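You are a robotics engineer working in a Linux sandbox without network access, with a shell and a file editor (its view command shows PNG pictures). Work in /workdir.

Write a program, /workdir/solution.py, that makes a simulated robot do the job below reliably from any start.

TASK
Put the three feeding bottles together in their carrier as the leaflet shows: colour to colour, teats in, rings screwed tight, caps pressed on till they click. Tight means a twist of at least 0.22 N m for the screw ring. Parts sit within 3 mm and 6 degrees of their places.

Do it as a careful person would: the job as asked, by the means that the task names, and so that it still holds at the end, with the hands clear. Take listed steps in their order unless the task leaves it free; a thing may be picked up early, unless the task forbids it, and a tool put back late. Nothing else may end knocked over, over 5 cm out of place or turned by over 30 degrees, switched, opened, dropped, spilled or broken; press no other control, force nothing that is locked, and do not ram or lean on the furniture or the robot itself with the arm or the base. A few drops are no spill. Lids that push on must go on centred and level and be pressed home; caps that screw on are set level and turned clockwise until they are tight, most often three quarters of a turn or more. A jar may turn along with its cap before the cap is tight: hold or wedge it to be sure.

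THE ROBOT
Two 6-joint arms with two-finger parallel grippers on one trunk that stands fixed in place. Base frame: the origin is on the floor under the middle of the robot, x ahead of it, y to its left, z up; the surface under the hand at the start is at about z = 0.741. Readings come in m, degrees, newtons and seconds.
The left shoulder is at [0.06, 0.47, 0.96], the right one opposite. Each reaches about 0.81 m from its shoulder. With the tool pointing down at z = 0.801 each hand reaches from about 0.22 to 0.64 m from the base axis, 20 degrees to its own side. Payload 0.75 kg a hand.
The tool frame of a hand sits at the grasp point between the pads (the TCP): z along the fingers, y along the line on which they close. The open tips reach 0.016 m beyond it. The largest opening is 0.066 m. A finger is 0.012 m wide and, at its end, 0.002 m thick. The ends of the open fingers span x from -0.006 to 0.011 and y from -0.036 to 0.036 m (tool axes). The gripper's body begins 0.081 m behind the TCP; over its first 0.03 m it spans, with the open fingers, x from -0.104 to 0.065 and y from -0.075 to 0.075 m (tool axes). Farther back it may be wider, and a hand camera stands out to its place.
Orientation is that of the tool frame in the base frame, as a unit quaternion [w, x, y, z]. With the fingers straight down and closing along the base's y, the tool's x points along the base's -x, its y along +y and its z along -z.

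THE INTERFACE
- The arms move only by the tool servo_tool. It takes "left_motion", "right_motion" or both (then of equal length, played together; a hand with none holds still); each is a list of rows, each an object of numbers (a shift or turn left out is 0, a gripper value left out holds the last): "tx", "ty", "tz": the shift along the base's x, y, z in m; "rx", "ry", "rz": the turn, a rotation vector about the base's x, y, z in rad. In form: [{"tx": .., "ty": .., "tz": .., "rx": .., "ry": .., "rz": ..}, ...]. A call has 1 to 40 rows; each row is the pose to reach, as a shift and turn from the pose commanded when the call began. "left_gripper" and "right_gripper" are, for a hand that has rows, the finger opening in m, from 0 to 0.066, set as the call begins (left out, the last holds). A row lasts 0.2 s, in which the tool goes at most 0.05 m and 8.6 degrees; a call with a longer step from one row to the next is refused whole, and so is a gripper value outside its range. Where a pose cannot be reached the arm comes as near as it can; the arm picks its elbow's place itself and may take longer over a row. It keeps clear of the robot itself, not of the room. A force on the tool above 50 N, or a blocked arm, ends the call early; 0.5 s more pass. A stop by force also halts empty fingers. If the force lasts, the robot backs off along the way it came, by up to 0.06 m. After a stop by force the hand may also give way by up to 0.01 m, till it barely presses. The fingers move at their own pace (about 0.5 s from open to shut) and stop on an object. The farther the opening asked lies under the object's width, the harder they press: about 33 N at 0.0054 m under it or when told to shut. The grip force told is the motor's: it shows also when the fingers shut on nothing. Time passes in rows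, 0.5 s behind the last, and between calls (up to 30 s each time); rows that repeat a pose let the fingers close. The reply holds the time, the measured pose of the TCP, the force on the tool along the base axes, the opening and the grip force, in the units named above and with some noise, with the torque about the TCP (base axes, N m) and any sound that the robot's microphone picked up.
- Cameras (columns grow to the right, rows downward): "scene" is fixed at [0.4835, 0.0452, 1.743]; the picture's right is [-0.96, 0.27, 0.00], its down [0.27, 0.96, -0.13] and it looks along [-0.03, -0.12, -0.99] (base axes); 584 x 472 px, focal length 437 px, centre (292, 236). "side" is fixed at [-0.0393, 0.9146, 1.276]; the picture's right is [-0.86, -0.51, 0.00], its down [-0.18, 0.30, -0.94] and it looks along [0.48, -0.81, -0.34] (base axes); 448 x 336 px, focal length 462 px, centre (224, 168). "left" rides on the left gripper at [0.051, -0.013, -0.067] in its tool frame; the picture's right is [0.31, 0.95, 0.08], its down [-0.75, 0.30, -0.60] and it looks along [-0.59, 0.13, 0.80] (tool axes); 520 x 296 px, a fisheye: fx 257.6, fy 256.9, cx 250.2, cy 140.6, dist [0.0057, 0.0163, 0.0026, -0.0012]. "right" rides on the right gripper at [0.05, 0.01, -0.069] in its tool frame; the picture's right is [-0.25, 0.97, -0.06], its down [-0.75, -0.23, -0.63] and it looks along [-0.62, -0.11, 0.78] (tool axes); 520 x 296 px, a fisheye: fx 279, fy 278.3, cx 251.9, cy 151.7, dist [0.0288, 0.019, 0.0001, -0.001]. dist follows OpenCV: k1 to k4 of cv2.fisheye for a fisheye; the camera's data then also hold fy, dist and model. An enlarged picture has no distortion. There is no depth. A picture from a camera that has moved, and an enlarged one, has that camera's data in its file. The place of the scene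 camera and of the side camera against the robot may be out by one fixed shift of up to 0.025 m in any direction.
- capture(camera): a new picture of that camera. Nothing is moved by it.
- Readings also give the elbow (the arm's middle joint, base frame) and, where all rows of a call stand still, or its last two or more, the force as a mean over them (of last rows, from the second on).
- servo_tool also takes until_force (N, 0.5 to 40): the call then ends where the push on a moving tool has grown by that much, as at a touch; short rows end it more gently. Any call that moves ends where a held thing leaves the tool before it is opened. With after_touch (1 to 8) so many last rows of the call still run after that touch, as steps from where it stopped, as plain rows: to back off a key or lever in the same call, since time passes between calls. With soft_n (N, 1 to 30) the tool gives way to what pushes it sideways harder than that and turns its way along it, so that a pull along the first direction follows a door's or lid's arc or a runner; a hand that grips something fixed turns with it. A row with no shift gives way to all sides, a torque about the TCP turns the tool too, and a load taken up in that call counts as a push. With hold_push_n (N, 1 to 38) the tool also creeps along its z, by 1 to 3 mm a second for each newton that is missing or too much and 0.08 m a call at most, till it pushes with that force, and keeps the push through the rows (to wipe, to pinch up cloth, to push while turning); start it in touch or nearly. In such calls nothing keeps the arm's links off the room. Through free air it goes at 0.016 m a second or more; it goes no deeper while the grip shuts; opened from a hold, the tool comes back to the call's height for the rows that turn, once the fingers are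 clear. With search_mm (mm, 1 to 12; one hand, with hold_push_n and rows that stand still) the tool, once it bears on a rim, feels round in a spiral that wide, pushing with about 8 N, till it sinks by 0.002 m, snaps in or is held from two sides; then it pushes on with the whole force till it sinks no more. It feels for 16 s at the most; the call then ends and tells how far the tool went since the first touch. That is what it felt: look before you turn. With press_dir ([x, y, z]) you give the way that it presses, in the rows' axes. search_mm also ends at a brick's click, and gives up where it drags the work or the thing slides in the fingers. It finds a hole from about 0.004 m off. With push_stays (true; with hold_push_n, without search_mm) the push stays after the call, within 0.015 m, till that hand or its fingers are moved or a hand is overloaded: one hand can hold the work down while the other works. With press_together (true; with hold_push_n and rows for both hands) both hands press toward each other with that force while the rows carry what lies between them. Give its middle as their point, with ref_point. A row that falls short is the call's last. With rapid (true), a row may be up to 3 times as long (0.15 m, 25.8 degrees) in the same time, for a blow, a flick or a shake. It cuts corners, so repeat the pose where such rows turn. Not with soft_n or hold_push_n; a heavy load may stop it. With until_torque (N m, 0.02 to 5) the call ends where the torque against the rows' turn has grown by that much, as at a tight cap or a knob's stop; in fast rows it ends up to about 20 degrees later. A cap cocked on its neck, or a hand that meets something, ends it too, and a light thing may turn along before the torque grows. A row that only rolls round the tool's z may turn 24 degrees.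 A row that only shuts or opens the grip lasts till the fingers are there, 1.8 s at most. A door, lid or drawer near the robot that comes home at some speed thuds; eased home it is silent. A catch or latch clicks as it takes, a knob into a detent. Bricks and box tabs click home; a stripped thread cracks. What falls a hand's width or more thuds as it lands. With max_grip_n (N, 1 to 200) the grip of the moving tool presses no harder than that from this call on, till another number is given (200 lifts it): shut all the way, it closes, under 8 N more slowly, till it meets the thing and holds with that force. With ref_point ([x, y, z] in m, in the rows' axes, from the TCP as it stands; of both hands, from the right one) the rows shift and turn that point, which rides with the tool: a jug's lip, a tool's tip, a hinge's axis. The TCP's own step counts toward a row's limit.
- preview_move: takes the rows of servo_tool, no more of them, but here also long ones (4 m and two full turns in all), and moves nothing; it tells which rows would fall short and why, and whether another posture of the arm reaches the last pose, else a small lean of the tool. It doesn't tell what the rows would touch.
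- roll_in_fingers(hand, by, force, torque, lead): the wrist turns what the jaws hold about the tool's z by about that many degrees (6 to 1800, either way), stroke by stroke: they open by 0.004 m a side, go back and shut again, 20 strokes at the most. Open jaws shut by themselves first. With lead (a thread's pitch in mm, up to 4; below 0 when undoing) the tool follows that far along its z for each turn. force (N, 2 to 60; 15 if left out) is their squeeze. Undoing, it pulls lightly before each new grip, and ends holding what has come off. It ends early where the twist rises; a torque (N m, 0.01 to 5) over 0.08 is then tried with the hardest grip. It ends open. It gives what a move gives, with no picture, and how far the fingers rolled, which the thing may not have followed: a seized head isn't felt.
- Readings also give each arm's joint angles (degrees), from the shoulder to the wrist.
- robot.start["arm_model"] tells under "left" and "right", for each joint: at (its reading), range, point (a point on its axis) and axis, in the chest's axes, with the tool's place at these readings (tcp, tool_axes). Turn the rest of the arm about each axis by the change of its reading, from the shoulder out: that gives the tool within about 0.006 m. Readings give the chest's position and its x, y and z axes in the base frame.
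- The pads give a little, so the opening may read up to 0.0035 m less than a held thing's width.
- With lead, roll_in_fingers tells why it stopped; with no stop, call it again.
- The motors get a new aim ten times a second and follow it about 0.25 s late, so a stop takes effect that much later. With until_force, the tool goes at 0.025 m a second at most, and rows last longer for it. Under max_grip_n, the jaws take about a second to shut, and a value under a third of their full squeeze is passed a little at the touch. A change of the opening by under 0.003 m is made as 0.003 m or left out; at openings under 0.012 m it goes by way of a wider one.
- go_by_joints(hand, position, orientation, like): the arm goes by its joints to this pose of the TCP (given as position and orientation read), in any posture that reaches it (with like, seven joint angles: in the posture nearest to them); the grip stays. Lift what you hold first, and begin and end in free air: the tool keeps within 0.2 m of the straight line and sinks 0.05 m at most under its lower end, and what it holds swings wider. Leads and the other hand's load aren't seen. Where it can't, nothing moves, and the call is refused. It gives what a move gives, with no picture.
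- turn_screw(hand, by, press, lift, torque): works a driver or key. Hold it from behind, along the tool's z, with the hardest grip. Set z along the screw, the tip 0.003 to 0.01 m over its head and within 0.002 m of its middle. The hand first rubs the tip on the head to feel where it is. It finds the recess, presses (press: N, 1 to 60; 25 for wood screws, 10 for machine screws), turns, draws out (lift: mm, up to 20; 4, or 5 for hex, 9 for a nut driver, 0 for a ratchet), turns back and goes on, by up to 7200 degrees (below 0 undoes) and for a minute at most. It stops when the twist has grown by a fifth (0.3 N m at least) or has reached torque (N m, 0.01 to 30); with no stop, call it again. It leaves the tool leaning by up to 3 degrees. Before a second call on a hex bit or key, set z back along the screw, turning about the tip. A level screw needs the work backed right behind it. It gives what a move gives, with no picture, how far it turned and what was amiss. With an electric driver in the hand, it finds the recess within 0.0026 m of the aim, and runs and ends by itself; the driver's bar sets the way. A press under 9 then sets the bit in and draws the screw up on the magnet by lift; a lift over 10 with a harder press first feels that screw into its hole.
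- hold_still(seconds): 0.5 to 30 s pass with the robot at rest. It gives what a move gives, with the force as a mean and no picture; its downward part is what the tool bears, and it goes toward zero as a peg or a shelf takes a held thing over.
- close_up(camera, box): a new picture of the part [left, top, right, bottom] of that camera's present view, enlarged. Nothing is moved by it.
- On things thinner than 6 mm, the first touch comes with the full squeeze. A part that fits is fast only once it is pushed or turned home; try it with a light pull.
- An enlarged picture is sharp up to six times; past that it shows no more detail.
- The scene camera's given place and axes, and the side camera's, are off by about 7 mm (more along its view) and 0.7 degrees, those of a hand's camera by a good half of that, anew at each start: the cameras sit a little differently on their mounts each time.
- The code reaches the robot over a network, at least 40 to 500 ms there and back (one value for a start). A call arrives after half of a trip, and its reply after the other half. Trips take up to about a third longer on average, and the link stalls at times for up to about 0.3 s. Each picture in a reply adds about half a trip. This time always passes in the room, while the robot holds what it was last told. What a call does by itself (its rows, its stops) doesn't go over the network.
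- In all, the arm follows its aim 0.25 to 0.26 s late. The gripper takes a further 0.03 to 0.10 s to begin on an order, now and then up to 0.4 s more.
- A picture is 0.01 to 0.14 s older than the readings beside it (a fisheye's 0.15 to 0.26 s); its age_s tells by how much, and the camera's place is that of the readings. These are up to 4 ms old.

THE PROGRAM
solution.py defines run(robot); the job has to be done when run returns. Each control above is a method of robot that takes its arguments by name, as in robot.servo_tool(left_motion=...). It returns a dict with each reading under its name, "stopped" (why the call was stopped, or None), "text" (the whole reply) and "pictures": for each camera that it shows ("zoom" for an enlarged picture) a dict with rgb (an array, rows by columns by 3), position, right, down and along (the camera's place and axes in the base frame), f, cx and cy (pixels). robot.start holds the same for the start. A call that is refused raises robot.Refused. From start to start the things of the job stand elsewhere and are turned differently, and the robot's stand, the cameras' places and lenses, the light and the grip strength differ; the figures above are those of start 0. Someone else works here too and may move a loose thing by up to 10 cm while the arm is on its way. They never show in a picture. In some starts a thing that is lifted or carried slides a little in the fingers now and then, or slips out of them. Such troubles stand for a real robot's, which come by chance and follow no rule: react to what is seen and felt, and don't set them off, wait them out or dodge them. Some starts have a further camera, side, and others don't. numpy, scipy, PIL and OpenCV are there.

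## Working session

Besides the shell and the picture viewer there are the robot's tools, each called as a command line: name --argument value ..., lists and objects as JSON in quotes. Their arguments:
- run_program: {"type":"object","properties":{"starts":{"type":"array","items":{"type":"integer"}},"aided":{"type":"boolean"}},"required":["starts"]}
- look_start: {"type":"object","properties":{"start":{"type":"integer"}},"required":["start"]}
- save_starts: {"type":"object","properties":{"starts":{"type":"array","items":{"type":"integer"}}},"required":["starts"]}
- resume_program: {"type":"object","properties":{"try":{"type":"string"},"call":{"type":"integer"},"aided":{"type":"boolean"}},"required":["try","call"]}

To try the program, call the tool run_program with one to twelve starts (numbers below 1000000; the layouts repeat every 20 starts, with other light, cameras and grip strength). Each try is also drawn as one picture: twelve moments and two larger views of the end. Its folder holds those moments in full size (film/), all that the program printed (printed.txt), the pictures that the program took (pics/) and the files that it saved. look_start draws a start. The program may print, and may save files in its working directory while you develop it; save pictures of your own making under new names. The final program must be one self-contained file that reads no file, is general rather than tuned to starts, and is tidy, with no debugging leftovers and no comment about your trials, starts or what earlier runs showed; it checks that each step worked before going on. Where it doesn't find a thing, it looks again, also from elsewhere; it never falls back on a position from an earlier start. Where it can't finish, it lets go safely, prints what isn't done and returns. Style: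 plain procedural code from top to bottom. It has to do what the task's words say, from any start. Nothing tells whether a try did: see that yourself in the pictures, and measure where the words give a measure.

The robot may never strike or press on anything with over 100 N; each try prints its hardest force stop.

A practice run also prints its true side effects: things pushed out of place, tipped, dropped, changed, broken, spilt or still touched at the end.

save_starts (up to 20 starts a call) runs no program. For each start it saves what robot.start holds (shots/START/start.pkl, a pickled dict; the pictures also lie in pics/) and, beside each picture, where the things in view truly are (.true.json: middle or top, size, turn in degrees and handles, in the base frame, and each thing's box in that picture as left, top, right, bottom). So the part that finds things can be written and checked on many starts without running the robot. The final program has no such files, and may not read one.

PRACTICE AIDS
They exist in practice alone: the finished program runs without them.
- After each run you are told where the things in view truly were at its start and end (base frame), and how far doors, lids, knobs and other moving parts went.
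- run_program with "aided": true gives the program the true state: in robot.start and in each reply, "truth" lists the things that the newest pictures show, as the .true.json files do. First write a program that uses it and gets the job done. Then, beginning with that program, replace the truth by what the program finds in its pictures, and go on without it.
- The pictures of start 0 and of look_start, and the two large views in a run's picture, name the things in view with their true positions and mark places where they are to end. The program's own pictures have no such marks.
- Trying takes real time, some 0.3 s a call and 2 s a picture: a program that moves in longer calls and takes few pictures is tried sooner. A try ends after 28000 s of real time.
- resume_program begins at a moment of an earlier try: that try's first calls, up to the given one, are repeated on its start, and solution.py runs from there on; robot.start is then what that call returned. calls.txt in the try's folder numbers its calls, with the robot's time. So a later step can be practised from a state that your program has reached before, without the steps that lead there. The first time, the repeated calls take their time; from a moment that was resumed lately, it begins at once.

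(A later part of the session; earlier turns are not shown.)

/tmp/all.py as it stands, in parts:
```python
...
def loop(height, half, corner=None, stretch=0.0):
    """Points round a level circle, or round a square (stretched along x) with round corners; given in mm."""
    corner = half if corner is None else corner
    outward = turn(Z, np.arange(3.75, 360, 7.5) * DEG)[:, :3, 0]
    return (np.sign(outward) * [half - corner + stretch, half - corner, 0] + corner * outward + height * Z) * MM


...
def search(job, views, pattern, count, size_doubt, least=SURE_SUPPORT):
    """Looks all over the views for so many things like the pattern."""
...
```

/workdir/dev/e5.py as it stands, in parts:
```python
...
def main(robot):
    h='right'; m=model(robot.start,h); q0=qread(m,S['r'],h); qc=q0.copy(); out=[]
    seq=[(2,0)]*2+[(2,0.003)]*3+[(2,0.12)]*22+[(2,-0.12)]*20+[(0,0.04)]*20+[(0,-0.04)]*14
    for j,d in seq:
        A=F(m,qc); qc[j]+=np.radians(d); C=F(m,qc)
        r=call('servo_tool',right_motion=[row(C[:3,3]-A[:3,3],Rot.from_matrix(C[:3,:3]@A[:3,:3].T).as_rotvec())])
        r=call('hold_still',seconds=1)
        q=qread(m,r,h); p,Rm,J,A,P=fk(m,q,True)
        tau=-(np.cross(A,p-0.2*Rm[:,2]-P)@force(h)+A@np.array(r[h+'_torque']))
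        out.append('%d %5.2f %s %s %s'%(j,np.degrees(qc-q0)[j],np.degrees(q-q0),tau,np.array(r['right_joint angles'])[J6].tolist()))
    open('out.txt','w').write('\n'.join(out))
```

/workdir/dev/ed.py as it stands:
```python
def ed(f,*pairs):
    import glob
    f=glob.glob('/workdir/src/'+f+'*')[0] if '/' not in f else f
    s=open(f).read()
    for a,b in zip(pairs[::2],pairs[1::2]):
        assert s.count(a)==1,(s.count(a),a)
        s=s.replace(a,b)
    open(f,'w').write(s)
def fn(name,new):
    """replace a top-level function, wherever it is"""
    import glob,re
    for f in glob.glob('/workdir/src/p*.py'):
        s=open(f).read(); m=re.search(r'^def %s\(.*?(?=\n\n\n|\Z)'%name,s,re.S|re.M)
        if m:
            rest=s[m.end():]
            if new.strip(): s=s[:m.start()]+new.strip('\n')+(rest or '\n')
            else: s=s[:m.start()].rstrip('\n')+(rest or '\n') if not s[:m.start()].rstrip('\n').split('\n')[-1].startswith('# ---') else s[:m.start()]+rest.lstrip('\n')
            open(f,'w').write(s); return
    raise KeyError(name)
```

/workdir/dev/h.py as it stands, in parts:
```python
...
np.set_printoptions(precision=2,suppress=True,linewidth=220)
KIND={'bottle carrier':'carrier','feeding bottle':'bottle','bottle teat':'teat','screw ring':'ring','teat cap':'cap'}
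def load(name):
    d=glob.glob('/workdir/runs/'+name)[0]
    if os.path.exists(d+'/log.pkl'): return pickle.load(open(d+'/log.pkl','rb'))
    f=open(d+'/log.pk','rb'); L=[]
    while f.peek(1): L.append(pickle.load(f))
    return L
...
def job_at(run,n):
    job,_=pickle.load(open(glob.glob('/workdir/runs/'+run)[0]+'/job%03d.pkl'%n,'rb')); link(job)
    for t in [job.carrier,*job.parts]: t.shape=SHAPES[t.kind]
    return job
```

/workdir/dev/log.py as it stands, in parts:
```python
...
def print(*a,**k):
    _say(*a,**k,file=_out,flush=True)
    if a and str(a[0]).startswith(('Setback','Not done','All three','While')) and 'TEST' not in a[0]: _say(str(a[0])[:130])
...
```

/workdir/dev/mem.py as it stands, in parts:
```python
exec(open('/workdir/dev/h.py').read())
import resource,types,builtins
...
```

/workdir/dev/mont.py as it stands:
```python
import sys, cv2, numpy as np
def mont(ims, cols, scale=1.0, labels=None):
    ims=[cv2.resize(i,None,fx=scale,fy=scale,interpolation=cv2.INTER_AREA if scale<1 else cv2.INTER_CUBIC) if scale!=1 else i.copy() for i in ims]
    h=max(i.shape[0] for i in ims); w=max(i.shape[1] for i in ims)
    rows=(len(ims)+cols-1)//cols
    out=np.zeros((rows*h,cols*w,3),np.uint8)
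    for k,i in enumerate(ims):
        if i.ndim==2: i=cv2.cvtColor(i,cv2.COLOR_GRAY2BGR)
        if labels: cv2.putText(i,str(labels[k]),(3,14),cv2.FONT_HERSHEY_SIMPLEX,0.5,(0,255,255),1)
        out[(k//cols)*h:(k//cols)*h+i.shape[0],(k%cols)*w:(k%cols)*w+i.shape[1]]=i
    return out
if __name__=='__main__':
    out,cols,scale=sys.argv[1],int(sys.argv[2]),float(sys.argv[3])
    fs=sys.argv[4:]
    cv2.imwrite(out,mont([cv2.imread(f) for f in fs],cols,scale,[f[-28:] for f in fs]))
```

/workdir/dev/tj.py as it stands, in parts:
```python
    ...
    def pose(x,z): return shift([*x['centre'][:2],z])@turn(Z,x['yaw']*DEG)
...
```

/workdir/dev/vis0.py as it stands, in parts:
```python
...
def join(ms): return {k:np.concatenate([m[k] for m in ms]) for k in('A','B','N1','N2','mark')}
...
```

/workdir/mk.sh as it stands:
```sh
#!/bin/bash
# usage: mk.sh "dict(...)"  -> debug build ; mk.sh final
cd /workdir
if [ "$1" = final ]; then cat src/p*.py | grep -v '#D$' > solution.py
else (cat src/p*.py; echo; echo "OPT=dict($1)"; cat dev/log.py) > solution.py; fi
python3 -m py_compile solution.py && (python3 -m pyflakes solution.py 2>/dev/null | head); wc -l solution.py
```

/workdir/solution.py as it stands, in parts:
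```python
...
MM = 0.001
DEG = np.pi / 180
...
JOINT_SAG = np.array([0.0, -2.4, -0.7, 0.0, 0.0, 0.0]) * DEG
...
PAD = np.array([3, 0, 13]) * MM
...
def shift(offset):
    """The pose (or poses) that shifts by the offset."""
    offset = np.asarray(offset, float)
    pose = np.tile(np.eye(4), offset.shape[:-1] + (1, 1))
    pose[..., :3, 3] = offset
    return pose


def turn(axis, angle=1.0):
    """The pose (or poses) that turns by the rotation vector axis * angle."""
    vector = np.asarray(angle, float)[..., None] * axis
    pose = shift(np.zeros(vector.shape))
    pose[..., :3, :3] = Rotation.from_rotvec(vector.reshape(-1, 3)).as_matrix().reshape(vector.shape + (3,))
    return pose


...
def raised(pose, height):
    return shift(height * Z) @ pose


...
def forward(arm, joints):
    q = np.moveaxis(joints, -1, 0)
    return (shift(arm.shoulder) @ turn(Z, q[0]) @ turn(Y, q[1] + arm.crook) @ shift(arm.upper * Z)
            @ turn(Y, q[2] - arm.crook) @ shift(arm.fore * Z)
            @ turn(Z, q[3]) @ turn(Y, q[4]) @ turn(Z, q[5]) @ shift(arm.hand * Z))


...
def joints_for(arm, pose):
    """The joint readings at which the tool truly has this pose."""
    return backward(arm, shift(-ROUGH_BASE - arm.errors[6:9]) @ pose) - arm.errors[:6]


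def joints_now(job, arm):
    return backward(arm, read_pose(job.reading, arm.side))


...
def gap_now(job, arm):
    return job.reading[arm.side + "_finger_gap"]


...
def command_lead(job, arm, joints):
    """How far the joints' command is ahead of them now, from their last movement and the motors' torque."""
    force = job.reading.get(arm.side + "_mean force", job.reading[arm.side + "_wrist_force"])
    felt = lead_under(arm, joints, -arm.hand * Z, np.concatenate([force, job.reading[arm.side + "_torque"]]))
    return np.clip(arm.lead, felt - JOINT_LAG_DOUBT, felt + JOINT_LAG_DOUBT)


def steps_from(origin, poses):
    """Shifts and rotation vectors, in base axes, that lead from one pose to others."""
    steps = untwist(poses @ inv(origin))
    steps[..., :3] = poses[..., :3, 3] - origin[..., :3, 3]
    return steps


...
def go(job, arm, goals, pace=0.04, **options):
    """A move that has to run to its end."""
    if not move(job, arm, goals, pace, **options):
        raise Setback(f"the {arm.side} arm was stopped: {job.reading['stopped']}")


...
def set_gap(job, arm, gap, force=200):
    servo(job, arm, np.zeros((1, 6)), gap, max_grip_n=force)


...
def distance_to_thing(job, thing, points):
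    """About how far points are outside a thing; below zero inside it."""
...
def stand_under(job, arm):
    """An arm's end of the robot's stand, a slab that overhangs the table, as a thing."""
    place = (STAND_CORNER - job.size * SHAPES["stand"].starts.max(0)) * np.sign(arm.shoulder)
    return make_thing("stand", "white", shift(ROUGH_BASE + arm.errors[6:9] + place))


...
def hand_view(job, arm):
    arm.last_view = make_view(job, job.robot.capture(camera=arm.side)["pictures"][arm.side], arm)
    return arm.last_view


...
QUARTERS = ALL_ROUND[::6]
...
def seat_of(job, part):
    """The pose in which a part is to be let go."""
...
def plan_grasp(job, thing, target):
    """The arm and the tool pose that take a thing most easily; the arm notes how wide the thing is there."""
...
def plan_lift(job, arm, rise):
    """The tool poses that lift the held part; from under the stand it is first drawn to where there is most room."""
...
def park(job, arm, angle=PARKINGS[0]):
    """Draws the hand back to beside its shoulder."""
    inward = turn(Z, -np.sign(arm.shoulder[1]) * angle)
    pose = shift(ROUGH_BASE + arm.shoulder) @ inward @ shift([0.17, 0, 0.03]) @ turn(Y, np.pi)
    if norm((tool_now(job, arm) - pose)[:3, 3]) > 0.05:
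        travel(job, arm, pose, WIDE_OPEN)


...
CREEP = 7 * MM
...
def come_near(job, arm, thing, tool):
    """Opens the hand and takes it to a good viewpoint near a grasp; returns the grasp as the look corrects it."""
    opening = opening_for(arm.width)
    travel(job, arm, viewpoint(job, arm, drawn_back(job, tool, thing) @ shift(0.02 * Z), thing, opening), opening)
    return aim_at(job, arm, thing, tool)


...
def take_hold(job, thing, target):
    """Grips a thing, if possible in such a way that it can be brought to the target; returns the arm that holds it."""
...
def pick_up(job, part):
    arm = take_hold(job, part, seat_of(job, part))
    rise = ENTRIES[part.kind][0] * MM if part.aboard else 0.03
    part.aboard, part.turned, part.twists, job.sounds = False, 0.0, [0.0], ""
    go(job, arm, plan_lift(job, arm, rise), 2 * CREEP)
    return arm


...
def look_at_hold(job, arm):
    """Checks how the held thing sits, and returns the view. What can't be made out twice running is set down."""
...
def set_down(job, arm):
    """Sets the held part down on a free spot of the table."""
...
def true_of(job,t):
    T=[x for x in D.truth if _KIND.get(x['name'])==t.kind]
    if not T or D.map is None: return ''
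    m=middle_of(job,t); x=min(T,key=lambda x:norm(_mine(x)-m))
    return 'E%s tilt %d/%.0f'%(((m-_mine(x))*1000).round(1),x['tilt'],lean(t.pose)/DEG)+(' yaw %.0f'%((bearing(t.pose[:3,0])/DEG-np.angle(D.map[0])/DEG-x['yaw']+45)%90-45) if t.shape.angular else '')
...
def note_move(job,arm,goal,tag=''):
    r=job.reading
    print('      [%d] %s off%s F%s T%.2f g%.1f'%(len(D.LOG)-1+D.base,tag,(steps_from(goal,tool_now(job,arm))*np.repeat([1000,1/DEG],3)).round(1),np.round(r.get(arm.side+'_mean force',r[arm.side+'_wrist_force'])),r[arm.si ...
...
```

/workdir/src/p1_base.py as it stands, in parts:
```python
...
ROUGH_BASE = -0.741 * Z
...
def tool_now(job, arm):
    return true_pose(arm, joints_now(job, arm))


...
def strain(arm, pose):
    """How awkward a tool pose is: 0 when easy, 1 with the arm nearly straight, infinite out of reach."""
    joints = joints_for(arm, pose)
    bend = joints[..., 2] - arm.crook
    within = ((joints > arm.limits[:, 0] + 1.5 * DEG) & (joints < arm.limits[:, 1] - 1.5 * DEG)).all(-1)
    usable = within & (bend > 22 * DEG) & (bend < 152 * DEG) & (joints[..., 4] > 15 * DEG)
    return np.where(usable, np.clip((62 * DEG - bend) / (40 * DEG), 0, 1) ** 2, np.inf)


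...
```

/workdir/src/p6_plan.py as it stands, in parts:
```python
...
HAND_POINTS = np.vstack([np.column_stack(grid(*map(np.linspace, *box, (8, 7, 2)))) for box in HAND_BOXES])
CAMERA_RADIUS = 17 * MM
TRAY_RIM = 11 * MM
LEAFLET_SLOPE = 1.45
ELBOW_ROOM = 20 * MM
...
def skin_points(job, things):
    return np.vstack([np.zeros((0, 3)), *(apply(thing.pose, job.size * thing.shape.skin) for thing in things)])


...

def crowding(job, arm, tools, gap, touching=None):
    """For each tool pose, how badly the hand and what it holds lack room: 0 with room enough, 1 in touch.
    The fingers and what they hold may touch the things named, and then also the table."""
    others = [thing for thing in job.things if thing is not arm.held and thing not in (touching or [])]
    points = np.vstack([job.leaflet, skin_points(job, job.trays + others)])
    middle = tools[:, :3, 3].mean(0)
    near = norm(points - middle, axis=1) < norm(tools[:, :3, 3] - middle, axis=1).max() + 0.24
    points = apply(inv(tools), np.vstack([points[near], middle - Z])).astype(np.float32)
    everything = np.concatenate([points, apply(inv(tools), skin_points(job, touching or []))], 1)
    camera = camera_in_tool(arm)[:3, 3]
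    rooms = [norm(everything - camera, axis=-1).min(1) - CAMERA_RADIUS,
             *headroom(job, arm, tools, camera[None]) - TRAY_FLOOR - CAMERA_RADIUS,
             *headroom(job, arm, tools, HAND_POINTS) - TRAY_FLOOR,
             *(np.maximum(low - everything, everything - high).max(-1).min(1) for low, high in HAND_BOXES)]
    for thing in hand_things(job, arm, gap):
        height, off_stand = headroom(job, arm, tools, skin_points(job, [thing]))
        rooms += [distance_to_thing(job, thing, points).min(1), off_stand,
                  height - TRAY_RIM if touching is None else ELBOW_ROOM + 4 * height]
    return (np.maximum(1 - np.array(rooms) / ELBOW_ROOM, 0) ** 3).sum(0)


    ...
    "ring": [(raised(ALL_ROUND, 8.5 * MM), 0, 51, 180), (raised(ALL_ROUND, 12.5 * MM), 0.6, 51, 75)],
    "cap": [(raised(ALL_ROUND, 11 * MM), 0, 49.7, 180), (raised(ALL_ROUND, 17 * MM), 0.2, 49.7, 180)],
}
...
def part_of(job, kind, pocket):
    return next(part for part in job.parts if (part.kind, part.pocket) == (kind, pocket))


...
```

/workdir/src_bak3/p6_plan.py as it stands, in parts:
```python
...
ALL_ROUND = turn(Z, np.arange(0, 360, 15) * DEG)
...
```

```bash
cd /workdir && sed -n '9,$p' runs/055_start436/out.txt | cut -c1-200
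```

```text
   tray 0.92#0 0.81#1 next 0.00    #47 fit carrier sup 0.91 share 0.98 d[ 0.  -0.1  0.   0.   0.  -0. ] E[ 0.   0.4 -0.3] tilt 0/0 yaw 0
 b 0.86 b 0.78 b 0.87 t 0.96 t 0.94 t 0.89 r 0.92 r 0.64 r 0.91 c 0.90 c 0.84   cap  next 0.23 missing [('cap', 'pink')]
   tray 0.92#0 0.87#1 next 0.00   cap  next 0.24 missing [('cap', 'pink')]
   tray 0.93#0 next 0.37   cap  next 0.24 missing [('cap', 'pink')]
   tray 0.92#0 0.78#1 next 0.00   cap  next 0.22 missing [('cap', 'pink')]
   cap  next 0.21 missing [('cap', 'pink')]
   cap 0.68#0 next 0.14 missing []
tray E [ 2.5 -2.3] [-10.9  -2.4]
==== carrier call 71 t 162
[4/4 1][7/7 1][7/7 0][6/5 0][7/7 1]
size 1.0380 [0. 0. 0. 0. 0. 0. 0. 0. 0.] [ 0.2  0.1 -0.4 -0.9 -0.8  0.4 -2.3  1.1  2.3]
map residual 1.1
==== pink bottle call 82 t 197
   grasp right cost 6.49 tilt 29 strain 0.00 crowd 0.67 site 18 hold 29 [ -70.   18.  141.   14.   51. -170.]
    #85 fit cap sup 0.79 share 0.69 d[-0.4  0.1  0.   0.   0.   0. ] E[0.7 0.  1.6] tilt 1/0
    #87 fit cap sup 0.62 share 0.70 d[-0.4 -0.9  0.   0.   0.   0. ] E[ 0.3 -0.8  1.6] tilt 1/0
      [89]  off[ 1.3 -2.5  5.8  0.3 -0.   0.1] F[-0. -2.  3.] T0.06 g66.0
      gap 46.5 force 9
      [91] stopped: stopped in row 5 (right hand): the held thing left the tool; the commanded pose is now the measured one; heard: None
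Setback: the right arm was stopped: stopped in row 5 (right hand): the held thing left the tool; the commanded pose is now the measured one
     at call 91
   tray 0.92#0 0.84#1 next 0.00    #100 fit carrier sup 0.91 share 1.00 d[-0.  0.  0.  0.  0.  0.] E[-0.   0.3 -0.4] tilt 0/0 yaw 0
 b 0.87 b 0.80 b 0.86 t 0.95 t 0.94 t 0.92 r 0.92 r 0.65 r 0.93 c 0.88 c 0.91   cap  next 0.47 missing [('cap', 'pink')]
   tray 0.92#0 0.86#1 next 0.00   cap  next 0.45 missing [('cap', 'pink')]
   tray 0.93#0 next 0.37   cap  next 0.44 missing [('cap', 'pink')]
   tray 0.92#0 0.81#1 next 0.00   cap  next 0.47 missing [('cap', 'pink')]
   cap  next 0.46 missing [('cap', 'pink')]
   cap 0.85#0 next 0.00 missing []
==== pink bottle call 124 t 310
      attitudes [(0.8, 0, -46), (0.79, 1, -83), (0.62, 50, -16), (0.58, 42, -135), (0.47, 76, -21), (0.4, 95, -87)]
   grasp right cost 10.78 tilt 35 strain 0.00 crowd 1.28 site 18 hold 35 [ -72.   23.  137.   15.   55. -172.]
    #132 fit cap sup 0.86 share 0.68 d[ 1.   0.9  0.7 -0.5 -1.  -0.4] E[ 0.2  1.4 -3.3] tilt 1/1
    #134 fit cap sup 0.80 share 0.72 d[ 0.9  0.9  0.2 -2.5  0.4 -0.4] E[ 1.2  2.3 -3.1] tilt 1/3
      [136]  off[-0.8 -6.3  9.3  0.3 -0.1 -0. ] F[ 0. -2.  3.] T0.07 g66.0
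Setback: the right hand stopped short of the pink cap
     at call 136
      travel lack 0.005
   tray 0.91#0 0.84#1 next 0.00    #144 fit carrier sup 0.91 share 1.00 d[ 0.1 -0.   0.   0.   0.  -0. ] E[-0.   0.4 -0.4] tilt 0/0 yaw 0
 b 0.87 b 0.80 b 0.85 t 0.97 t 0.92 t 0.90 r 0.91 r 0.70 r 0.93 c 0.00 c 0.91 c 0.88 missing []
==== pink bottle call 144 t 365
   grasp right cost 11.64 tilt 36 strain 0.00 crowd 1.37 site 18 hold 39 [ -72.   23.  137.   16.   56. -173.]
    #146 fit cap sup 0.79 share 0.70 d[-0.1 -0.8  0.4  0.6  0.2  0.5] E[ 1.   1.6 -2.8] tilt 1/2
    #148 fit cap sup 0.83 share 0.75 d[ 0.3  0.4 -0.2 -1.7  0.6 -0.3] E[ 1.3  1.9 -2.9] tilt 1/4
      [150]  off[-2.3 -4.7  6.3  0.1 -0.   0. ] F[ 0. -3.  2.] T0.09 g66.0
Setback: the right hand stopped short of the pink cap
     at call 150
      travel lack 0.024
Not done: pink bottle, blue bottle, green bottle, pink teat, blue teat, green teat, pink ring, blue ring, green ring, pink cap, blue cap, green cap
```

```bash
cd /workdir && cat > /tmp/t7.py <<'E'
exec(open('/workdir/dev/h.py').read())
L=load('055_start436'); job=job_at('055_start436',82); arm=job.arms[1]
src=open('/workdir/src/p6_plan.py').read(); import re
exec(re.search(r'^def crowding.*?(?=\n\n\n)',src,re.S|re.M).group(0).replace('def crowding','def rooms_').replace('return (np.maximum(1 - np.array(rooms) / ELBOW_ROOM, 0) ** 3).sum(0)','return np.array(rooms)'))
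prev={}
cap=part_of(job,'cap','pink')
for i,(n,kw,r) in enumerate(L):
    for k in r:
        if 'out of reach' in k:
            job.reading=r; t=tool_now(job,arm)
            print(i,r[k],len(kw['right_motion']),r['right_joint angles'],t[:3,3]*1000,(rooms_(job,arm,t[None],.066,[cap])[:,0]*1000).round())
    for t in r.get('truth') or []:
        if t['name']=='teat cap':
            key=round(t['centre'][0]/.07)
            if prev.get(key)!=(t['centre'],t['tilt']): print('   ',i,t['centre'],t['tilt'],t['yaw'])
            prev[key]=t['centre'],t['tilt']
E
python3 /tmp/t7.py; R=runs/055_start436; python3 dev/mont.py v/a.png 2 1.3 $R/f085.jpg $R/f087.jpg $R/f132.jpg $R/f134.jpg
```

```text
    0 [0.218, -0.682, 0.762] 0 -75.0
    0 [0.29, -0.719, 0.762] 0 105.0
    16 [0.286, -0.722, 0.762] 0 115.0
    29 [0.145, -0.615, 0.76] 1 -22.0
68 row 12 (row 12: the arm would meet the robot's body; short by 0.013 m and 0.0 degrees) 20 [-47.2, -30.5, 0.0, 151.9, 1.3, 60.3, -98.5] [ 164.02 -581.03  155.23] [165. 202. 111. 231. 140. 191. 222. 104.  49. 579. 100.  48. 577.]
89 row 4 (row 4: the arm would meet the robot's body; short by 0.005 m and 0.0 degrees) 6 [-70.6, 16.9, 0.0, 140.1, 13.9, 52.2, -169.9] [ 148.85 -619.19   40.29] [ 54.  57.  70.  75.  31.  43.  58.   9.  10. 111.  19.  14. 111.]
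121 row 11 (row 11: the arm would meet the robot's body; short by 0.021 m and 0.0 degrees) 19 [-33.2, -30.7, 0.0, 150.7, 1.3, 62.0, -85.2] [ 188.85 -552.34  161.13] [172. 209. 117. 236. 145. 195. 226. 109.  55. 604. 105.  54. 600.]
136 row 3 (row 3: the arm would meet the robot's body; short by 0.003 m and 0.0 degrees) 7 [-72.3, 19.3, 0.0, 138.3, 14.8, 54.8, -171.8] [ 147.49 -620.42   38.66] [ 52.  51.  73.  67.  31.  41.  56.   8.  11. 103.  18.  15. 106.]
150 row 3 (row 3: the arm would meet the robot's body; short by 0.006 m and 0.0 degrees) 6 [-72.6, 21.8, 0.0, 136.6, 14.4, 56.9, -171.6] [ 146.2  -619.73   35.58] [47. 45. 74. 60. 34. 34. 51.  5. 10. 93. 15. 13. 92.]
```

View /workdir/v/a.png

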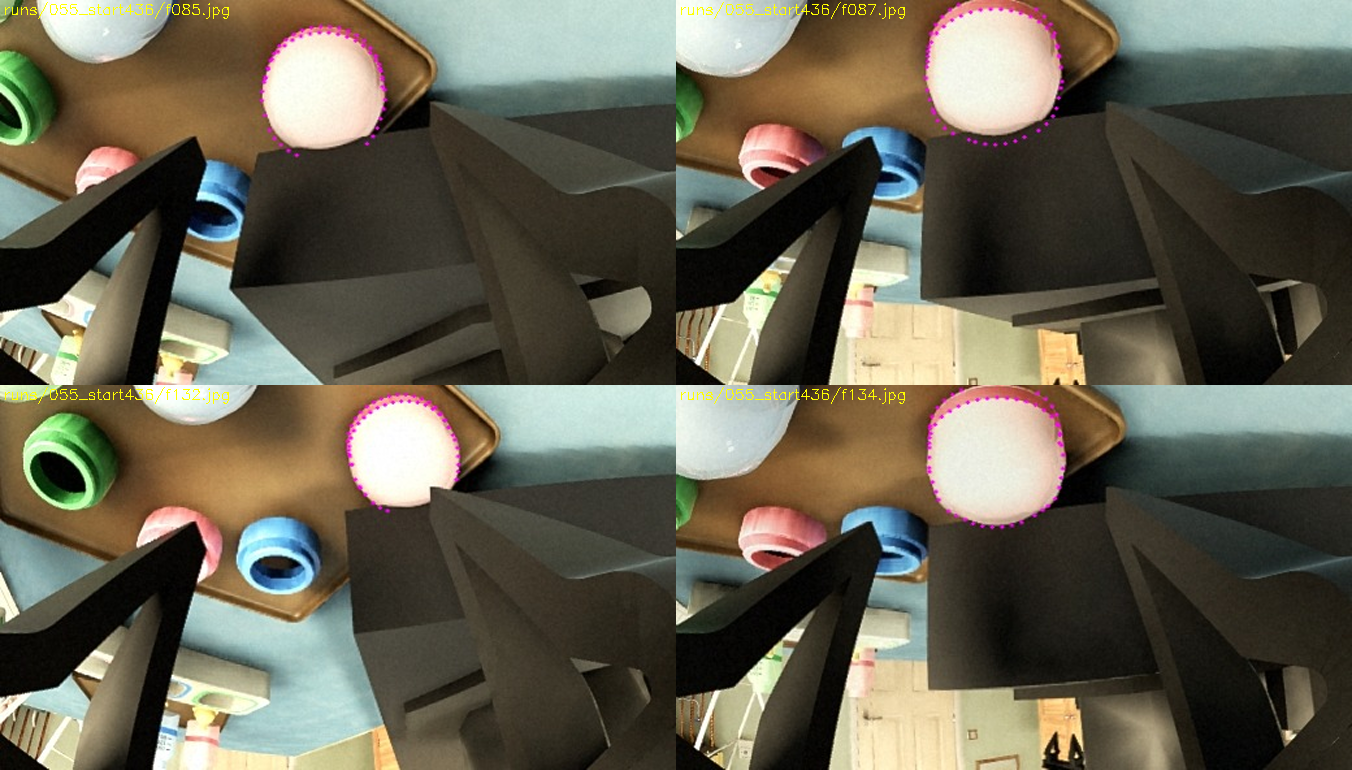

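```bash
cd /workdir && ./mk.sh "setbacks=1,resume='/workdir/runs/055_start436/job082.pkl'" && cat >> solution.py <<'E'
def fit_part(job,part):
    cap=part_of(job,'cap','pink'); arm,tool=plan_grasp(job,cap,raised(job.carrier.pose,.1)); come_near(job,arm,cap,tool)
    def cmd(j):
        w=(forward(arm,j)@shift(-arm.hand*Z))[:2,3]-arm.shoulder[:2]
        return forward(arm,j+norm(w)*JOINT_SAG)
    j=joints_now(job,arm); now=cmd(j+command_lead(job,arm,j))
    print('cmd-read',(now-forward(arm,j))[:3,3]*1000, 'true-read',(tool_now(job,arm)-forward(arm,j))[:3,3]*1000)
    first=True
    for heading in (75,90,105):
      for tilt in (-45,-35,23,35,45,55):
        for h in (8,14):
          s=''
          for back in (0,4,8):
            site=turn(Z,heading*DEG)@shift([-back*MM,0,h*MM])@turn(Z,np.pi*(tilt<0))
            t=shift(cap.pose[:3,3])@site@turn(Y,np.pi-tilt*DEG)@shift(-PAD)
            P=np.array([cmd(joints_for(arm,x)) for x in (t@shift(-.05*Z),t)])
            r=job.robot.preview_move(right_motion=[dict(zip(("tx","ty","tz","rx","ry","rz"),map(float,x))) for x in steps_from(now,P)])
            if first: print(r); first=False
            import re
            s+=' | %d: %s'%(back,' '.join(re.findall(r'row \d|short by [\d.]+|body|joint',r['text'])))
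          print(heading,tilt,h,'roll %.0f'%(joints_for(arm,t)[5]/DEG),s)
    raise SystemExit
E
```

```text
2109 solution.py
```

resume_program --try "055_start436" --call 82

```text
start 436: the program ran to its end; ended at 256 s after 111 calls; force stops 0; side effects: none; picture: runs/056_start436/film.png
truly, at the start (base frame, m): bottle carrier middle [0.415, -0.419, 0.757], turned 130.0 degrees; feeding bottle middle [0.528, -0.135, 0.792], turned 86.0 degrees; bottle teat middle [0.461, -0.243, 0.764], turned 116.0 degrees; feeding bottle middle [0.573, -0.207, 0.792], turned -61.0 degrees; bottle teat middle [0.526, -0.287, 0.764], turned -35.0 degrees; feeding bottle middle [0.663, -0.257, 0.792], turned -16.0 degrees; bottle teat middle [0.586, -0.314, 0.764], turned -81.0 degrees; screw ring middle [0.285, -0.58, 0.753], turned -119.0 degrees; screw ring middle [0.226, -0.555, 0.753], turned 153.0 degrees; teat cap middle [0.218, -0.682, 0.762], turned -75.0 degrees; screw ring middle [0.315, -0.658, 0.753], turned -168.0 degrees; teat cap middle [0.29, -0.719, 0.762], turned 105.0 degrees; ring drying tray middle [0.253, -0.631, 0.744], turned -135.0 degrees; leaflet middle [0.605, -0.608, 0.871], turned -131.0 degrees
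truly, at the end (base frame, m): bottle carrier middle [0.415, -0.419, 0.757], turned 130.0 degrees; feeding bottle middle [0.528, -0.135, 0.792], turned 86.0 degrees; bottle teat middle [0.461, -0.243, 0.764], turned 116.0 degrees; feeding bottle middle [0.573, -0.207, 0.792], turned -61.0 degrees; bottle teat middle [0.526, -0.287, 0.764], turned -35.0 degrees; feeding bottle middle [0.663, -0.257, 0.792], turned -16.0 degrees; bottle teat middle [0.586, -0.314, 0.764], turned -81.0 degrees; screw ring middle [0.285, -0.58, 0.753], turned -119.0 degrees; teat cap middle [0.145, -0.615, 0.76], turned -22.0 degrees; screw ring middle [0.226, -0.555, 0.753], turned 153.0 degrees; teat cap middle [0.218, -0.682, 0.762], turned -75.0 degrees; screw ring middle [0.315, -0.658, 0.753], turned -168.0 degrees; teat cap middle [0.286, -0.722, 0.762], turned 115.0 degrees; ring drying tray middle [0.253, -0.631, 0.744], turned -135.0 degrees
cpu 2 s, 134 MB
```

```bash
cd /workdir && cat runs/056_start436/out.txt | cut -c1-400
```

```text
==== pink bottle call 82 t 198
   grasp right cost 6.49 tilt 29 strain 0.00 crowd 0.67 site 18 hold 29 [ -70.   18.  141.   14.   51. -170.]
    #85 fit cap sup 0.78 share 0.69 d[-0.4  0.3  0.   0.   0.   0. ] 
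cmd-read [-0.4  1.  -0.6] true-read [  -1.7   -4.2 -738.8]
{'stopped': None, 'text': 'right hand would fall short: row 1, 2 (row 1: joint 6 at its end (1 is at the shoulder); short by 0.041 m and 158.0 degrees; another posture of the arm reaches the last pose)', 'right hand would fall short': 'row 1, 2 (row 1: joint 6 at its end (1 is at the shoulder); short by 0.041 m and 158.0 degrees; another posture of the arm reaches the last pose)', 'pictures': {}}
75 -45 8 roll 8  | 0: row 1 row 1 joint short by 0.041 | 4: row 1 row 1 joint short by 0.044 | 8: row 1 row 1 joint short by 0.047
75 -45 14 roll 9  | 0: row 1 row 1 joint short by 0.038 | 4: row 1 row 1 joint short by 0.041 | 8: row 1 row 1 joint short by 0.045
75 -35 8 roll 10  | 0: row 1 row 1 joint short by 0.03 | 4: row 1 row 1 joint short by 0.033 | 8: row 1 row 1 joint short by 0.037
75 -35 14 roll 11  | 0: row 1 row 1 joint short by 0.028 | 4: row 1 row 1 joint short by 0.031 | 8: row 1 row 1 joint short by 0.034
75 23 8 roll -165  | 0: row 2 row 2 body short by 0.019 | 4: row 2 row 2 body short by 0.008 | 8: 
75 23 14 roll -164  | 0: row 2 row 2 body short by 0.019 | 4: row 2 row 2 body short by 0.008 | 8: 
75 35 8 roll -169  | 0:  | 4:  | 8: 
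75 35 14 roll -169  | 0:  | 4:  | 8: 
75 45 8 roll -172  | 0:  | 4:  | 8: 
75 45 14 roll -171  | 0:  | 4:  | 8: 
75 55 8 roll -173  | 0:  | 4:  | 8: 
75 55 14 roll -173  | 0:  | 4:  | 8: 
90 -45 8 roll 6  | 0: row 1 row 1 body short by 0.034 | 4: row 1 row 1 body short by 0.033 | 8: 
90 -45 14 roll 6  | 0: row 1 row 1 body short by 0.03 | 4:  | 8: 
90 -35 8 roll 7  | 0: row 1 row 1 body short by 0.027 | 4: row 1 row 1 body short by 0.029 | 8: row 1 row 1 body short by 0.032
90 -35 14 roll 8  | 0: row 1 row 1 body short by 0.025 | 4: row 1 row 1 body short by 0.028 | 8: row 1 row 1 body short by 0.03
90 23 8 roll -170  | 0:  | 4:  | 8: 
90 23 14 roll -169  | 0:  | 4:  | 8: 
90 35 8 roll -172  | 0:  | 4:  | 8: 
90 35 14 roll -172  | 0:  | 4:  | 8: 
90 45 8 roll -174  | 0:  | 4:  | 8: 
90 45 14 roll -174  | 0:  | 4:  | 8: 
90 55 8 roll -175  | 0:  | 4:  | 8: 
90 55 14 roll -175  | 0:  | 4:  | 8: 
105 -45 8 roll 3  | 0: row 1 row 1 body short by 0.034 | 4: row 1 row 1 body short by 0.035 | 8: 
105 -45 14 roll 3  | 0: row 1 row 1 body short by 0.032 | 4: row 1 row 1 body short by 0.032 | 8: 
105 -35 8 roll 4  | 0: row 1 row 1 body short by 0.028 | 4: row 1 row 1 body short by 0.03 | 8: row 1 row 1 body short by 0.032
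105 -35 14 roll 4  | 0: row 1 row 1 body short by 0.025 | 4: row 1 row 1 body short by 0.028 | 8: row 1 row 1 body short by 0.03
105 23 8 roll -175  | 0:  | 4:  | 8: 
105 23 14 roll -174  | 0:  | 4:  | 8: 
105 35 8 roll -176  | 0:  | 4:  | 8: 
105 35 14 roll -176  | 0:  | 4:  | 8: 
105 45 8 roll -177  | 0:  | 4:  | 8: 
105 45 14 roll -177  | 0:  | 4:  | 8: 
105 55 8 roll -177  | 0: row 1 row 1 joint short by 0.003 | 4: row 1 row 1 joint short by 0.003 | 8: row 1 row 1 joint short by 0.003
105 55 14 roll -177  | 0: row 2 row 2 joint short by 0.038 | 4: row 2 row 2 joint short by 0.052 | 8: row 2 row 2 joint short by 0.052
```

```bash
cd /workdir && cat > /tmp/e4.py <<'E'
exec(open('/workdir/dev/ed.py').read())
ed('p6','''    points = np.vstack([job.leaflet, skin_points(job, job.trays + others)])
''','''    points = np.vstack([job.leaflet, ROUGH_BASE + arm.shoulder + SHOULDER_SKIN, skin_points(job, job.trays + others)])
''','CAMERA_RADIUS = 17 * MM\n','SHOULDER_SKIN = np.vstack([loop(height, 80)[::3] for height in (-110, -50, 0, 45)])\nCAMERA_RADIUS = 17 * MM\n',
'''.min(1), off_stand,''','''.min(1), off_stand - 5 * MM,''',
'''(raised(ALL_ROUND, 17 * MM), 0.2, 49.7, 180)],''','''(raised(ALL_ROUND, 17 * MM), 0.2, 49.7, 180),
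            (raised(ALL_ROUND, 15 * MM) @ shift(-6 * MM * X), 1.5, 49.7, 50)],''')
E
grep -c SHOULDER_SKIN src/p6_plan.py; python3 /tmp/e4.py; ./mk.sh "setbacks=2,only='pink cap',resume='/workdir/runs/055_start436/job082.pkl'"
```

```text
0
2111 solution.py
```

resume_program --try "055_start436" --call 82 --aided true

```text
start 436: the program ran to its end; ended at 372 s after 66 calls; force stops 0; side effects: none; picture: runs/057_start436/film.png
truly, at the start (base frame, m): bottle carrier middle [0.415, -0.419, 0.757], turned 130.0 degrees; feeding bottle middle [0.528, -0.135, 0.792], turned 86.0 degrees; bottle teat middle [0.461, -0.243, 0.764], turned 116.0 degrees; feeding bottle middle [0.573, -0.207, 0.792], turned -61.0 degrees; bottle teat middle [0.526, -0.287, 0.764], turned -35.0 degrees; feeding bottle middle [0.663, -0.257, 0.792], turned -16.0 degrees; bottle teat middle [0.586, -0.314, 0.764], turned -81.0 degrees; screw ring middle [0.285, -0.58, 0.753], turned -119.0 degrees; screw ring middle [0.226, -0.555, 0.753], turned 153.0 degrees; teat cap middle [0.218, -0.682, 0.762], turned -75.0 degrees; screw ring middle [0.315, -0.658, 0.753], turned -168.0 degrees; teat cap middle [0.29, -0.719, 0.762], turned 105.0 degrees; ring drying tray middle [0.253, -0.631, 0.744], turned -135.0 degrees; leaflet middle [0.605, -0.608, 0.871], turned -131.0 degrees
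truly, at the end (base frame, m): bottle carrier middle [0.415, -0.419, 0.757], turned 130.0 degrees; feeding bottle middle [0.528, -0.135, 0.792], turned 86.0 degrees; bottle teat middle [0.461, -0.243, 0.764], turned 116.0 degrees; feeding bottle middle [0.573, -0.207, 0.792], turned -61.0 degrees; bottle teat middle [0.526, -0.287, 0.764], turned -35.0 degrees; feeding bottle middle [0.663, -0.257, 0.792], turned -16.0 degrees; bottle teat middle [0.586, -0.314, 0.764], turned -81.0 degrees; screw ring middle [0.285, -0.58, 0.753], turned -119.0 degrees; screw ring middle [0.226, -0.555, 0.753], turned 153.0 degrees; teat cap middle [0.218, -0.682, 0.762], turned -75.0 degrees; screw ring middle [0.315, -0.658, 0.753], turned -168.0 degrees; teat cap middle [0.286, -0.722, 0.762], turned 115.0 degrees; ring drying tray middle [0.253, -0.631, 0.744], turned -135.0 degrees
Setback: the right arm was stopped: stopped in row 6 (right hand): the held thing left the tool; the commanded pose is now the mea
Setback: the right arm was stopped: stopped in row 6 (right hand): the held thing left the tool; the commanded pose is now the mea
Not done: pink bottle, blue bottle, green bottle, pink teat, blue teat, green teat, pink ring, blue ring, green ring, pink cap, bl
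cpu 35 s, 231 MB
```

```bash
cd /workdir && cat runs/057_start436/out.txt | cut -c1-200; cat > dev/oor.py <<'E'
exec(open('/workdir/dev/h.py').read())
for d in sorted(sum([glob.glob('/workdir/runs/'+a+'*') for a in sys.argv[1:]],[])):
    f=open(d+'/log.pk','rb'); i=-1
    while f.peek(1):
        n,kw,r=pickle.load(f); i+=1
        for k in r:
            if 'out of reach' in k: s=k.split()[0]; print(d[-12:],i,s,r[k][:130],len(kw[s+'_motion']),r[s+'_joint angles'],r[s+'_position'])
E
python3 dev/oor.py 057
```

```text
==== pink bottle call 82 t 198
   grasp right cost 8.02 tilt 29 strain 0.00 crowd 0.72 site 16 hold 29 [ -71.   19.  140.   14.   51. -170.]
    #85 fit cap sup 0.59 share 0.50 d[ 0.4 -0.7  0.   0.   0.   0. ] E[ 1.4 -0.8  1.6] tilt 1/0
    #85 fit cap sup 0.60 share 0.50 d[ 0.4 -0.7  0.   0.   0.   0. ] E[ 1.4 -0.8  1.6] tilt 1/0
    #87 fit cap sup 0.65 share 0.80 d[-0.7 -0.1  0.   0.   0.   0. ] E[ 0.8 -0.9  1.6] tilt 1/0
      [89]  off[ 1.3 -0.1  0.1  0.1  0.1  0.1] F[ 0. -3.  3.] T0.08 g66.0
      gap 49.5 force 9
      [91] stopped: stopped in row 6 (right hand): the held thing left the tool; the commanded pose is now the measured one; heard: None
Setback: the right arm was stopped: stopped in row 6 (right hand): the held thing left the tool; the commanded pose is now the measured one
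     at call 91
   tray 0.92#0 0.81#1 next 0.00    #100 fit carrier sup 0.91 share 1.00 d[-0.   0.1  0.   0.   0.  -0. ] E[-0.   0.3 -0.4] tilt 0/0 yaw 0
 b 0.88 b 0.83 b 0.88 t 0.95 t 0.93 t 0.94 r 0.92 r 0.64 r 0.95 c 0.88 c 0.85   cap  next 0.45 missing [('cap', 'pink')]
   tray 0.91#0 0.88#1 next 0.00   cap  next 0.45 missing [('cap', 'pink')]
   tray 0.92#0 next 0.37   cap  next 0.45 missing [('cap', 'pink')]
   tray 0.91#0 0.79#1 next 0.00   cap  next 0.46 missing [('cap', 'pink')]
   cap 0.66#0 next 0.28 missing []
==== pink bottle call 123 t 302
      attitudes [(0.79, 4, -72), (0.78, 2, -86), (0.67, 78, -87), (0.63, 57, -14), (0.62, 61, -12), (0.59, 77, -94)]
   grasp right cost 10.64 tilt 27 strain 0.00 crowd 1.11 site 16 hold 23 [ -70.   19.  141.   13.   48. -168.]
    #131 fit cap sup 0.82 share 0.76 d[ 1.9  2.2  0.5 -3.  -0.3  0.4] E[ 1.2  2.4 -3.7] tilt 1/1
    #133 fit cap sup 0.80 share 0.80 d[ 0.  -0.2  0.3 -2.3 -0.2  0.3] E[ 1.2  2.2 -3.4] tilt 1/2
      [135]  off[-0.4  0.6 -1.   0.   0.2  0.1] F[ 1. -2.  3.] T0.01 g65.5
      gap 50.0 force 9
      [137] stopped: stopped in row 6 (right hand): the held thing left the tool; the commanded pose is now the measured one; heard: None
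Setback: the right arm was stopped: stopped in row 6 (right hand): the held thing left the tool; the commanded pose is now the measured one
     at call 137
   set down at [ 240. -920.    0.] lean 0
      travel lack 0.013
 (0.5 -2.2 10.8|2) (1.3 -3.7 8.0|2) (1.9 -4.0 4.6|1) (1.6 -2.3 1.0|2) (0.7 0.5 -2.0|1)
Not done: pink bottle, blue bottle, green bottle, pink teat, blue teat, green teat, pink ring, blue ring, green ring, pink cap, blue cap, green cap
```

```bash
cd /workdir && ./mk.sh "setbacks=1,only='pink cap',resume='/workdir/runs/055_start436/job082.pkl'" && cat >> solution.py <<'E'
def pick_up(job, part):
    arm = take_hold(job, part, seat_of(job, part))
    set_gap(job,arm,0,200); print('gap',gap_now(job,arm),job.reading['right_grip_force'])
    t0=tool_now(job,arm); W=plan_lift(job,arm,.03); print((W[0]-t0)[:3,3]*1000)
    for s in np.linspace(.1,1,10):
        g=shift(s*(W[0]-t0)[:3,3])@t0
        go(job,arm,[g],CREEP); hand_view(job,arm); note_move(job,arm,g,true_of(job,part))
    go(job,arm,W[1:],CREEP)
    return arm
E
```

```text
2111 solution.py
```

resume_program --try "055_start436" --call 82 --aided true

```text
start 436: the program ran to its end; ended at 267 s after 40 calls; force stops 0; side effects: none; picture: runs/058_start436/film.png
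truly, at the start (base frame, m): bottle carrier middle [0.415, -0.419, 0.757], turned 130.0 degrees; feeding bottle middle [0.528, -0.135, 0.792], turned 86.0 degrees; bottle teat middle [0.461, -0.243, 0.764], turned 116.0 degrees; feeding bottle middle [0.573, -0.207, 0.792], turned -61.0 degrees; bottle teat middle [0.526, -0.287, 0.764], turned -35.0 degrees; feeding bottle middle [0.663, -0.257, 0.792], turned -16.0 degrees; bottle teat middle [0.586, -0.314, 0.764], turned -81.0 degrees; screw ring middle [0.285, -0.58, 0.753], turned -119.0 degrees; screw ring middle [0.226, -0.555, 0.753], turned 153.0 degrees; teat cap middle [0.218, -0.682, 0.762], turned -75.0 degrees; screw ring middle [0.315, -0.658, 0.753], turned -168.0 degrees; teat cap middle [0.29, -0.719, 0.762], turned 105.0 degrees; ring drying tray middle [0.253, -0.631, 0.744], turned -135.0 degrees; leaflet middle [0.605, -0.608, 0.871], turned -131.0 degrees
truly, at the end (base frame, m): bottle carrier middle [0.415, -0.419, 0.757], turned 130.0 degrees; feeding bottle middle [0.528, -0.135, 0.792], turned 86.0 degrees; bottle teat middle [0.461, -0.243, 0.764], turned 116.0 degrees; feeding bottle middle [0.573, -0.207, 0.792], turned -61.0 degrees; bottle teat middle [0.526, -0.287, 0.764], turned -35.0 degrees; feeding bottle middle [0.663, -0.257, 0.792], turned -16.0 degrees; bottle teat middle [0.586, -0.314, 0.764], turned -81.0 degrees; screw ring middle [0.299, -0.588, 0.753], turned -118.0 degrees; teat cap middle [0.242, -0.925, 0.758], turned -73.0 degrees; screw ring middle [0.24, -0.563, 0.753], turned 153.0 degrees; teat cap middle [0.232, -0.689, 0.762], turned -75.0 degrees; screw ring middle [0.329, -0.665, 0.753], turned -168.0 degrees; teat cap middle [0.301, -0.729,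 0.762], turned 115.0 degrees; ring drying tray middle [0.275, -0.642, 0.744], turned -134.0 degrees
cpu 2 s, 135 MB
```

```bash
cd /workdir && cat runs/058_start436/out.txt | cut -c1-200; python3 dev/oor.py 058 053
```

```text
==== pink bottle call 82 t 198
   grasp right cost 8.02 tilt 29 strain 0.00 crowd 0.72 site 16 hold 29 [ -71.   19.  140.   14.   51. -170.]
    #85 fit cap sup 0.61 share 0.51 d[ 0.3 -1.   0.   0.   0.   0. ] E[ 1.4 -1.1  1.6] tilt 1/0
    #87 fit cap sup 0.66 share 0.80 d[-0.5  0.2  0.   0.   0.   0. ] E[ 0.9 -0.9  1.6] tilt 1/0
      [89]  off[0.5 0.6 0.4 0.1 0.1 0.1] F[ 0. -3.  3.] T0.08 g66.0
      gap 49.5 force 9
gap 0.049 32.6
[ 17.7 -17.7   2. ]
      [93] E[ 0.6 -1.   1.6] tilt 1/0 off[-1.9  1.7 -0.2  0.2  0.   0. ] F[-7.  4.  3.] T-0.07 g49.0
      [95] E[ 0.6 -1.1  1.6] tilt 1/1 off[-3.6  3.2 -0.6  0.9  0.3 -0. ] F[-10.   8.   3.] T-0.12 g49.0
      [97] E[ 0.5 -1.2  1.5] tilt 1/1 off[-5.4  4.8 -0.9  0.9  0.3 -0. ] F[-17.  10.  -7.] T-0.05 g49.0
      [99] E[ 0.5 -1.6  1.5] tilt 1/1 off[-7.2  6.2 -1.1  0.9  0.6  0.1] F[-23.  17. -18.] T-0.16 g49.0
      [101] E[-0.4 -2.3  1.2] tilt 1/2 off[-8.8  7.2 -1.6  1.7  1.4 -0.9] F[-32.  20. -10.] T-0.13 g49.0
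      [103] E[ 0.3 -2.9  1.3] tilt 1/2 off[-9.9  8.3 -1.7  1.5  1.2 -0.9] F[-34.  21.  -6.] T0.25 g48.8
      [105] E[-0.1 -3.5  2.1] tilt 2/3 off[23.2 -9.   2.3 -1.8 -2.7 -1.5] F[-1.  0. -2.] T0.02 g46.2
      [107] E[ 0.2 -3.8  1.3] tilt 0/1 off[ 6.2 -2.8  0.1 -0.6 -0.7 -0.1] F[ 7. -4. 13.] T-0.18 g46.2
      [109] E[ 0.4 -3.6  1.6] tilt 1/0 off[-3.2 -0.9  0.1 -0.   0.1  0.3] F[ 2. -1.  6.] T-0.09 g46.2
      [111] E[ 0.6 -3.7  1.8] tilt 1/1 off[-3.7  0.7  0.1  0.4  0.7 -0.3] F[-5.  3. 10.] T0.02 g46.2
    #113 fit held cap sup 0.88 share 0.74 d[1.8 0.7 0.1 0.2 1.9 0. ] E[-0.2 -1.7  1.5] tilt 1/3
   set down at [ 240. -920.   -0.] lean 0
      travel lack 0.015
 (-0.5 -0.9 10.7|2) (-0.2 -1.0 5.5|2) (0.2 -1.8 2.5|5) (0.8 -3.0 2.3|7) (0.9 -3.1 2.1|9)
053_start431 59 left row 1 (row 1: the arm can't take that pose from this posture; short by 0.0 m and 3.0 degrees) 1 [63.7, 35.2, 0.0, 96.9, 0.4, 47.9, -13.9] [0.256, 0.0715, 0.7701]
053_start436 702 right row 6 (row 6: the arm would meet the robot's body; short by 0.013 m and 1.0 degrees) 20 [26.7, -47.5, 0.0, 150.7, 0.8, 78.4, -59.1] [0.1529, -0.42, 0.9382]
053_start436 704 right row 1 (row 1: the arm would meet the robot's body; short by 0.005 m and 2.0 degrees) 22 [26.7, -47.5, 0.0, 150.7, 0.8, 78.4, -59.2] [0.153, -0.42, 0.9381]
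053_start436 851 right row 12 (row 12: the arm would meet the robot's body; short by 0.004 m and 1.0 degrees) 16 [5.1, -64.4, 0.0, 165.0, -8.2, 53.6, 15.6] [0.1987, -0.4808, 0.91]
```

```bash
cd /workdir && cat > /tmp/e5.py <<'E'
exec(open('/workdir/dev/ed.py').read())
fn('plan_lift','')
ed('p8','''    go(job, arm, plan_lift(job, arm, rise), 2 * CREEP)
''','''    draw_out(job, arm)
    go(job, arm, [raised(tool_now(job, arm), rise)], 2 * CREEP)
''','def pick_up(job','''def draw_out(job, arm):
    """Draws the held part out sideways if the stand overhangs it, with a firm grip, as it may be jammed there."""
    stand, skin = stand_under(job, arm), skin_points(job, [arm.held]) + 0.03 * Z
    if distance_to_thing(job, stand, skin).min() < 3 * MM:
        away = max(QUARTERS[:, :3, 0], key=lambda way: distance_to_thing(job, stand, skin + 0.02 * way).min())
        set_gap(job, arm, 0)
        go(job, arm, [shift(17 * MM * away + 5 * MM * Z) @ tool_now(job, arm)], CREEP / 4)
        note_move(job, arm, tool_now(job, arm))  #D


def pick_up(job''')
E
python3 /tmp/e5.py; ./mk.sh "setbacks=4,only='pink cap'"; cat >> solution.py <<'E'
def fit_part(job,part):
    part=min((p for p in job.parts if p.kind=='cap'),key=lambda p:p.pose[0,3])
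    arm=pick_up(job,part); look_at_hold(job,arm); set_down(job,arm); park(job,arm); raise SystemExit
E
```

```text
2113 solution.py
```

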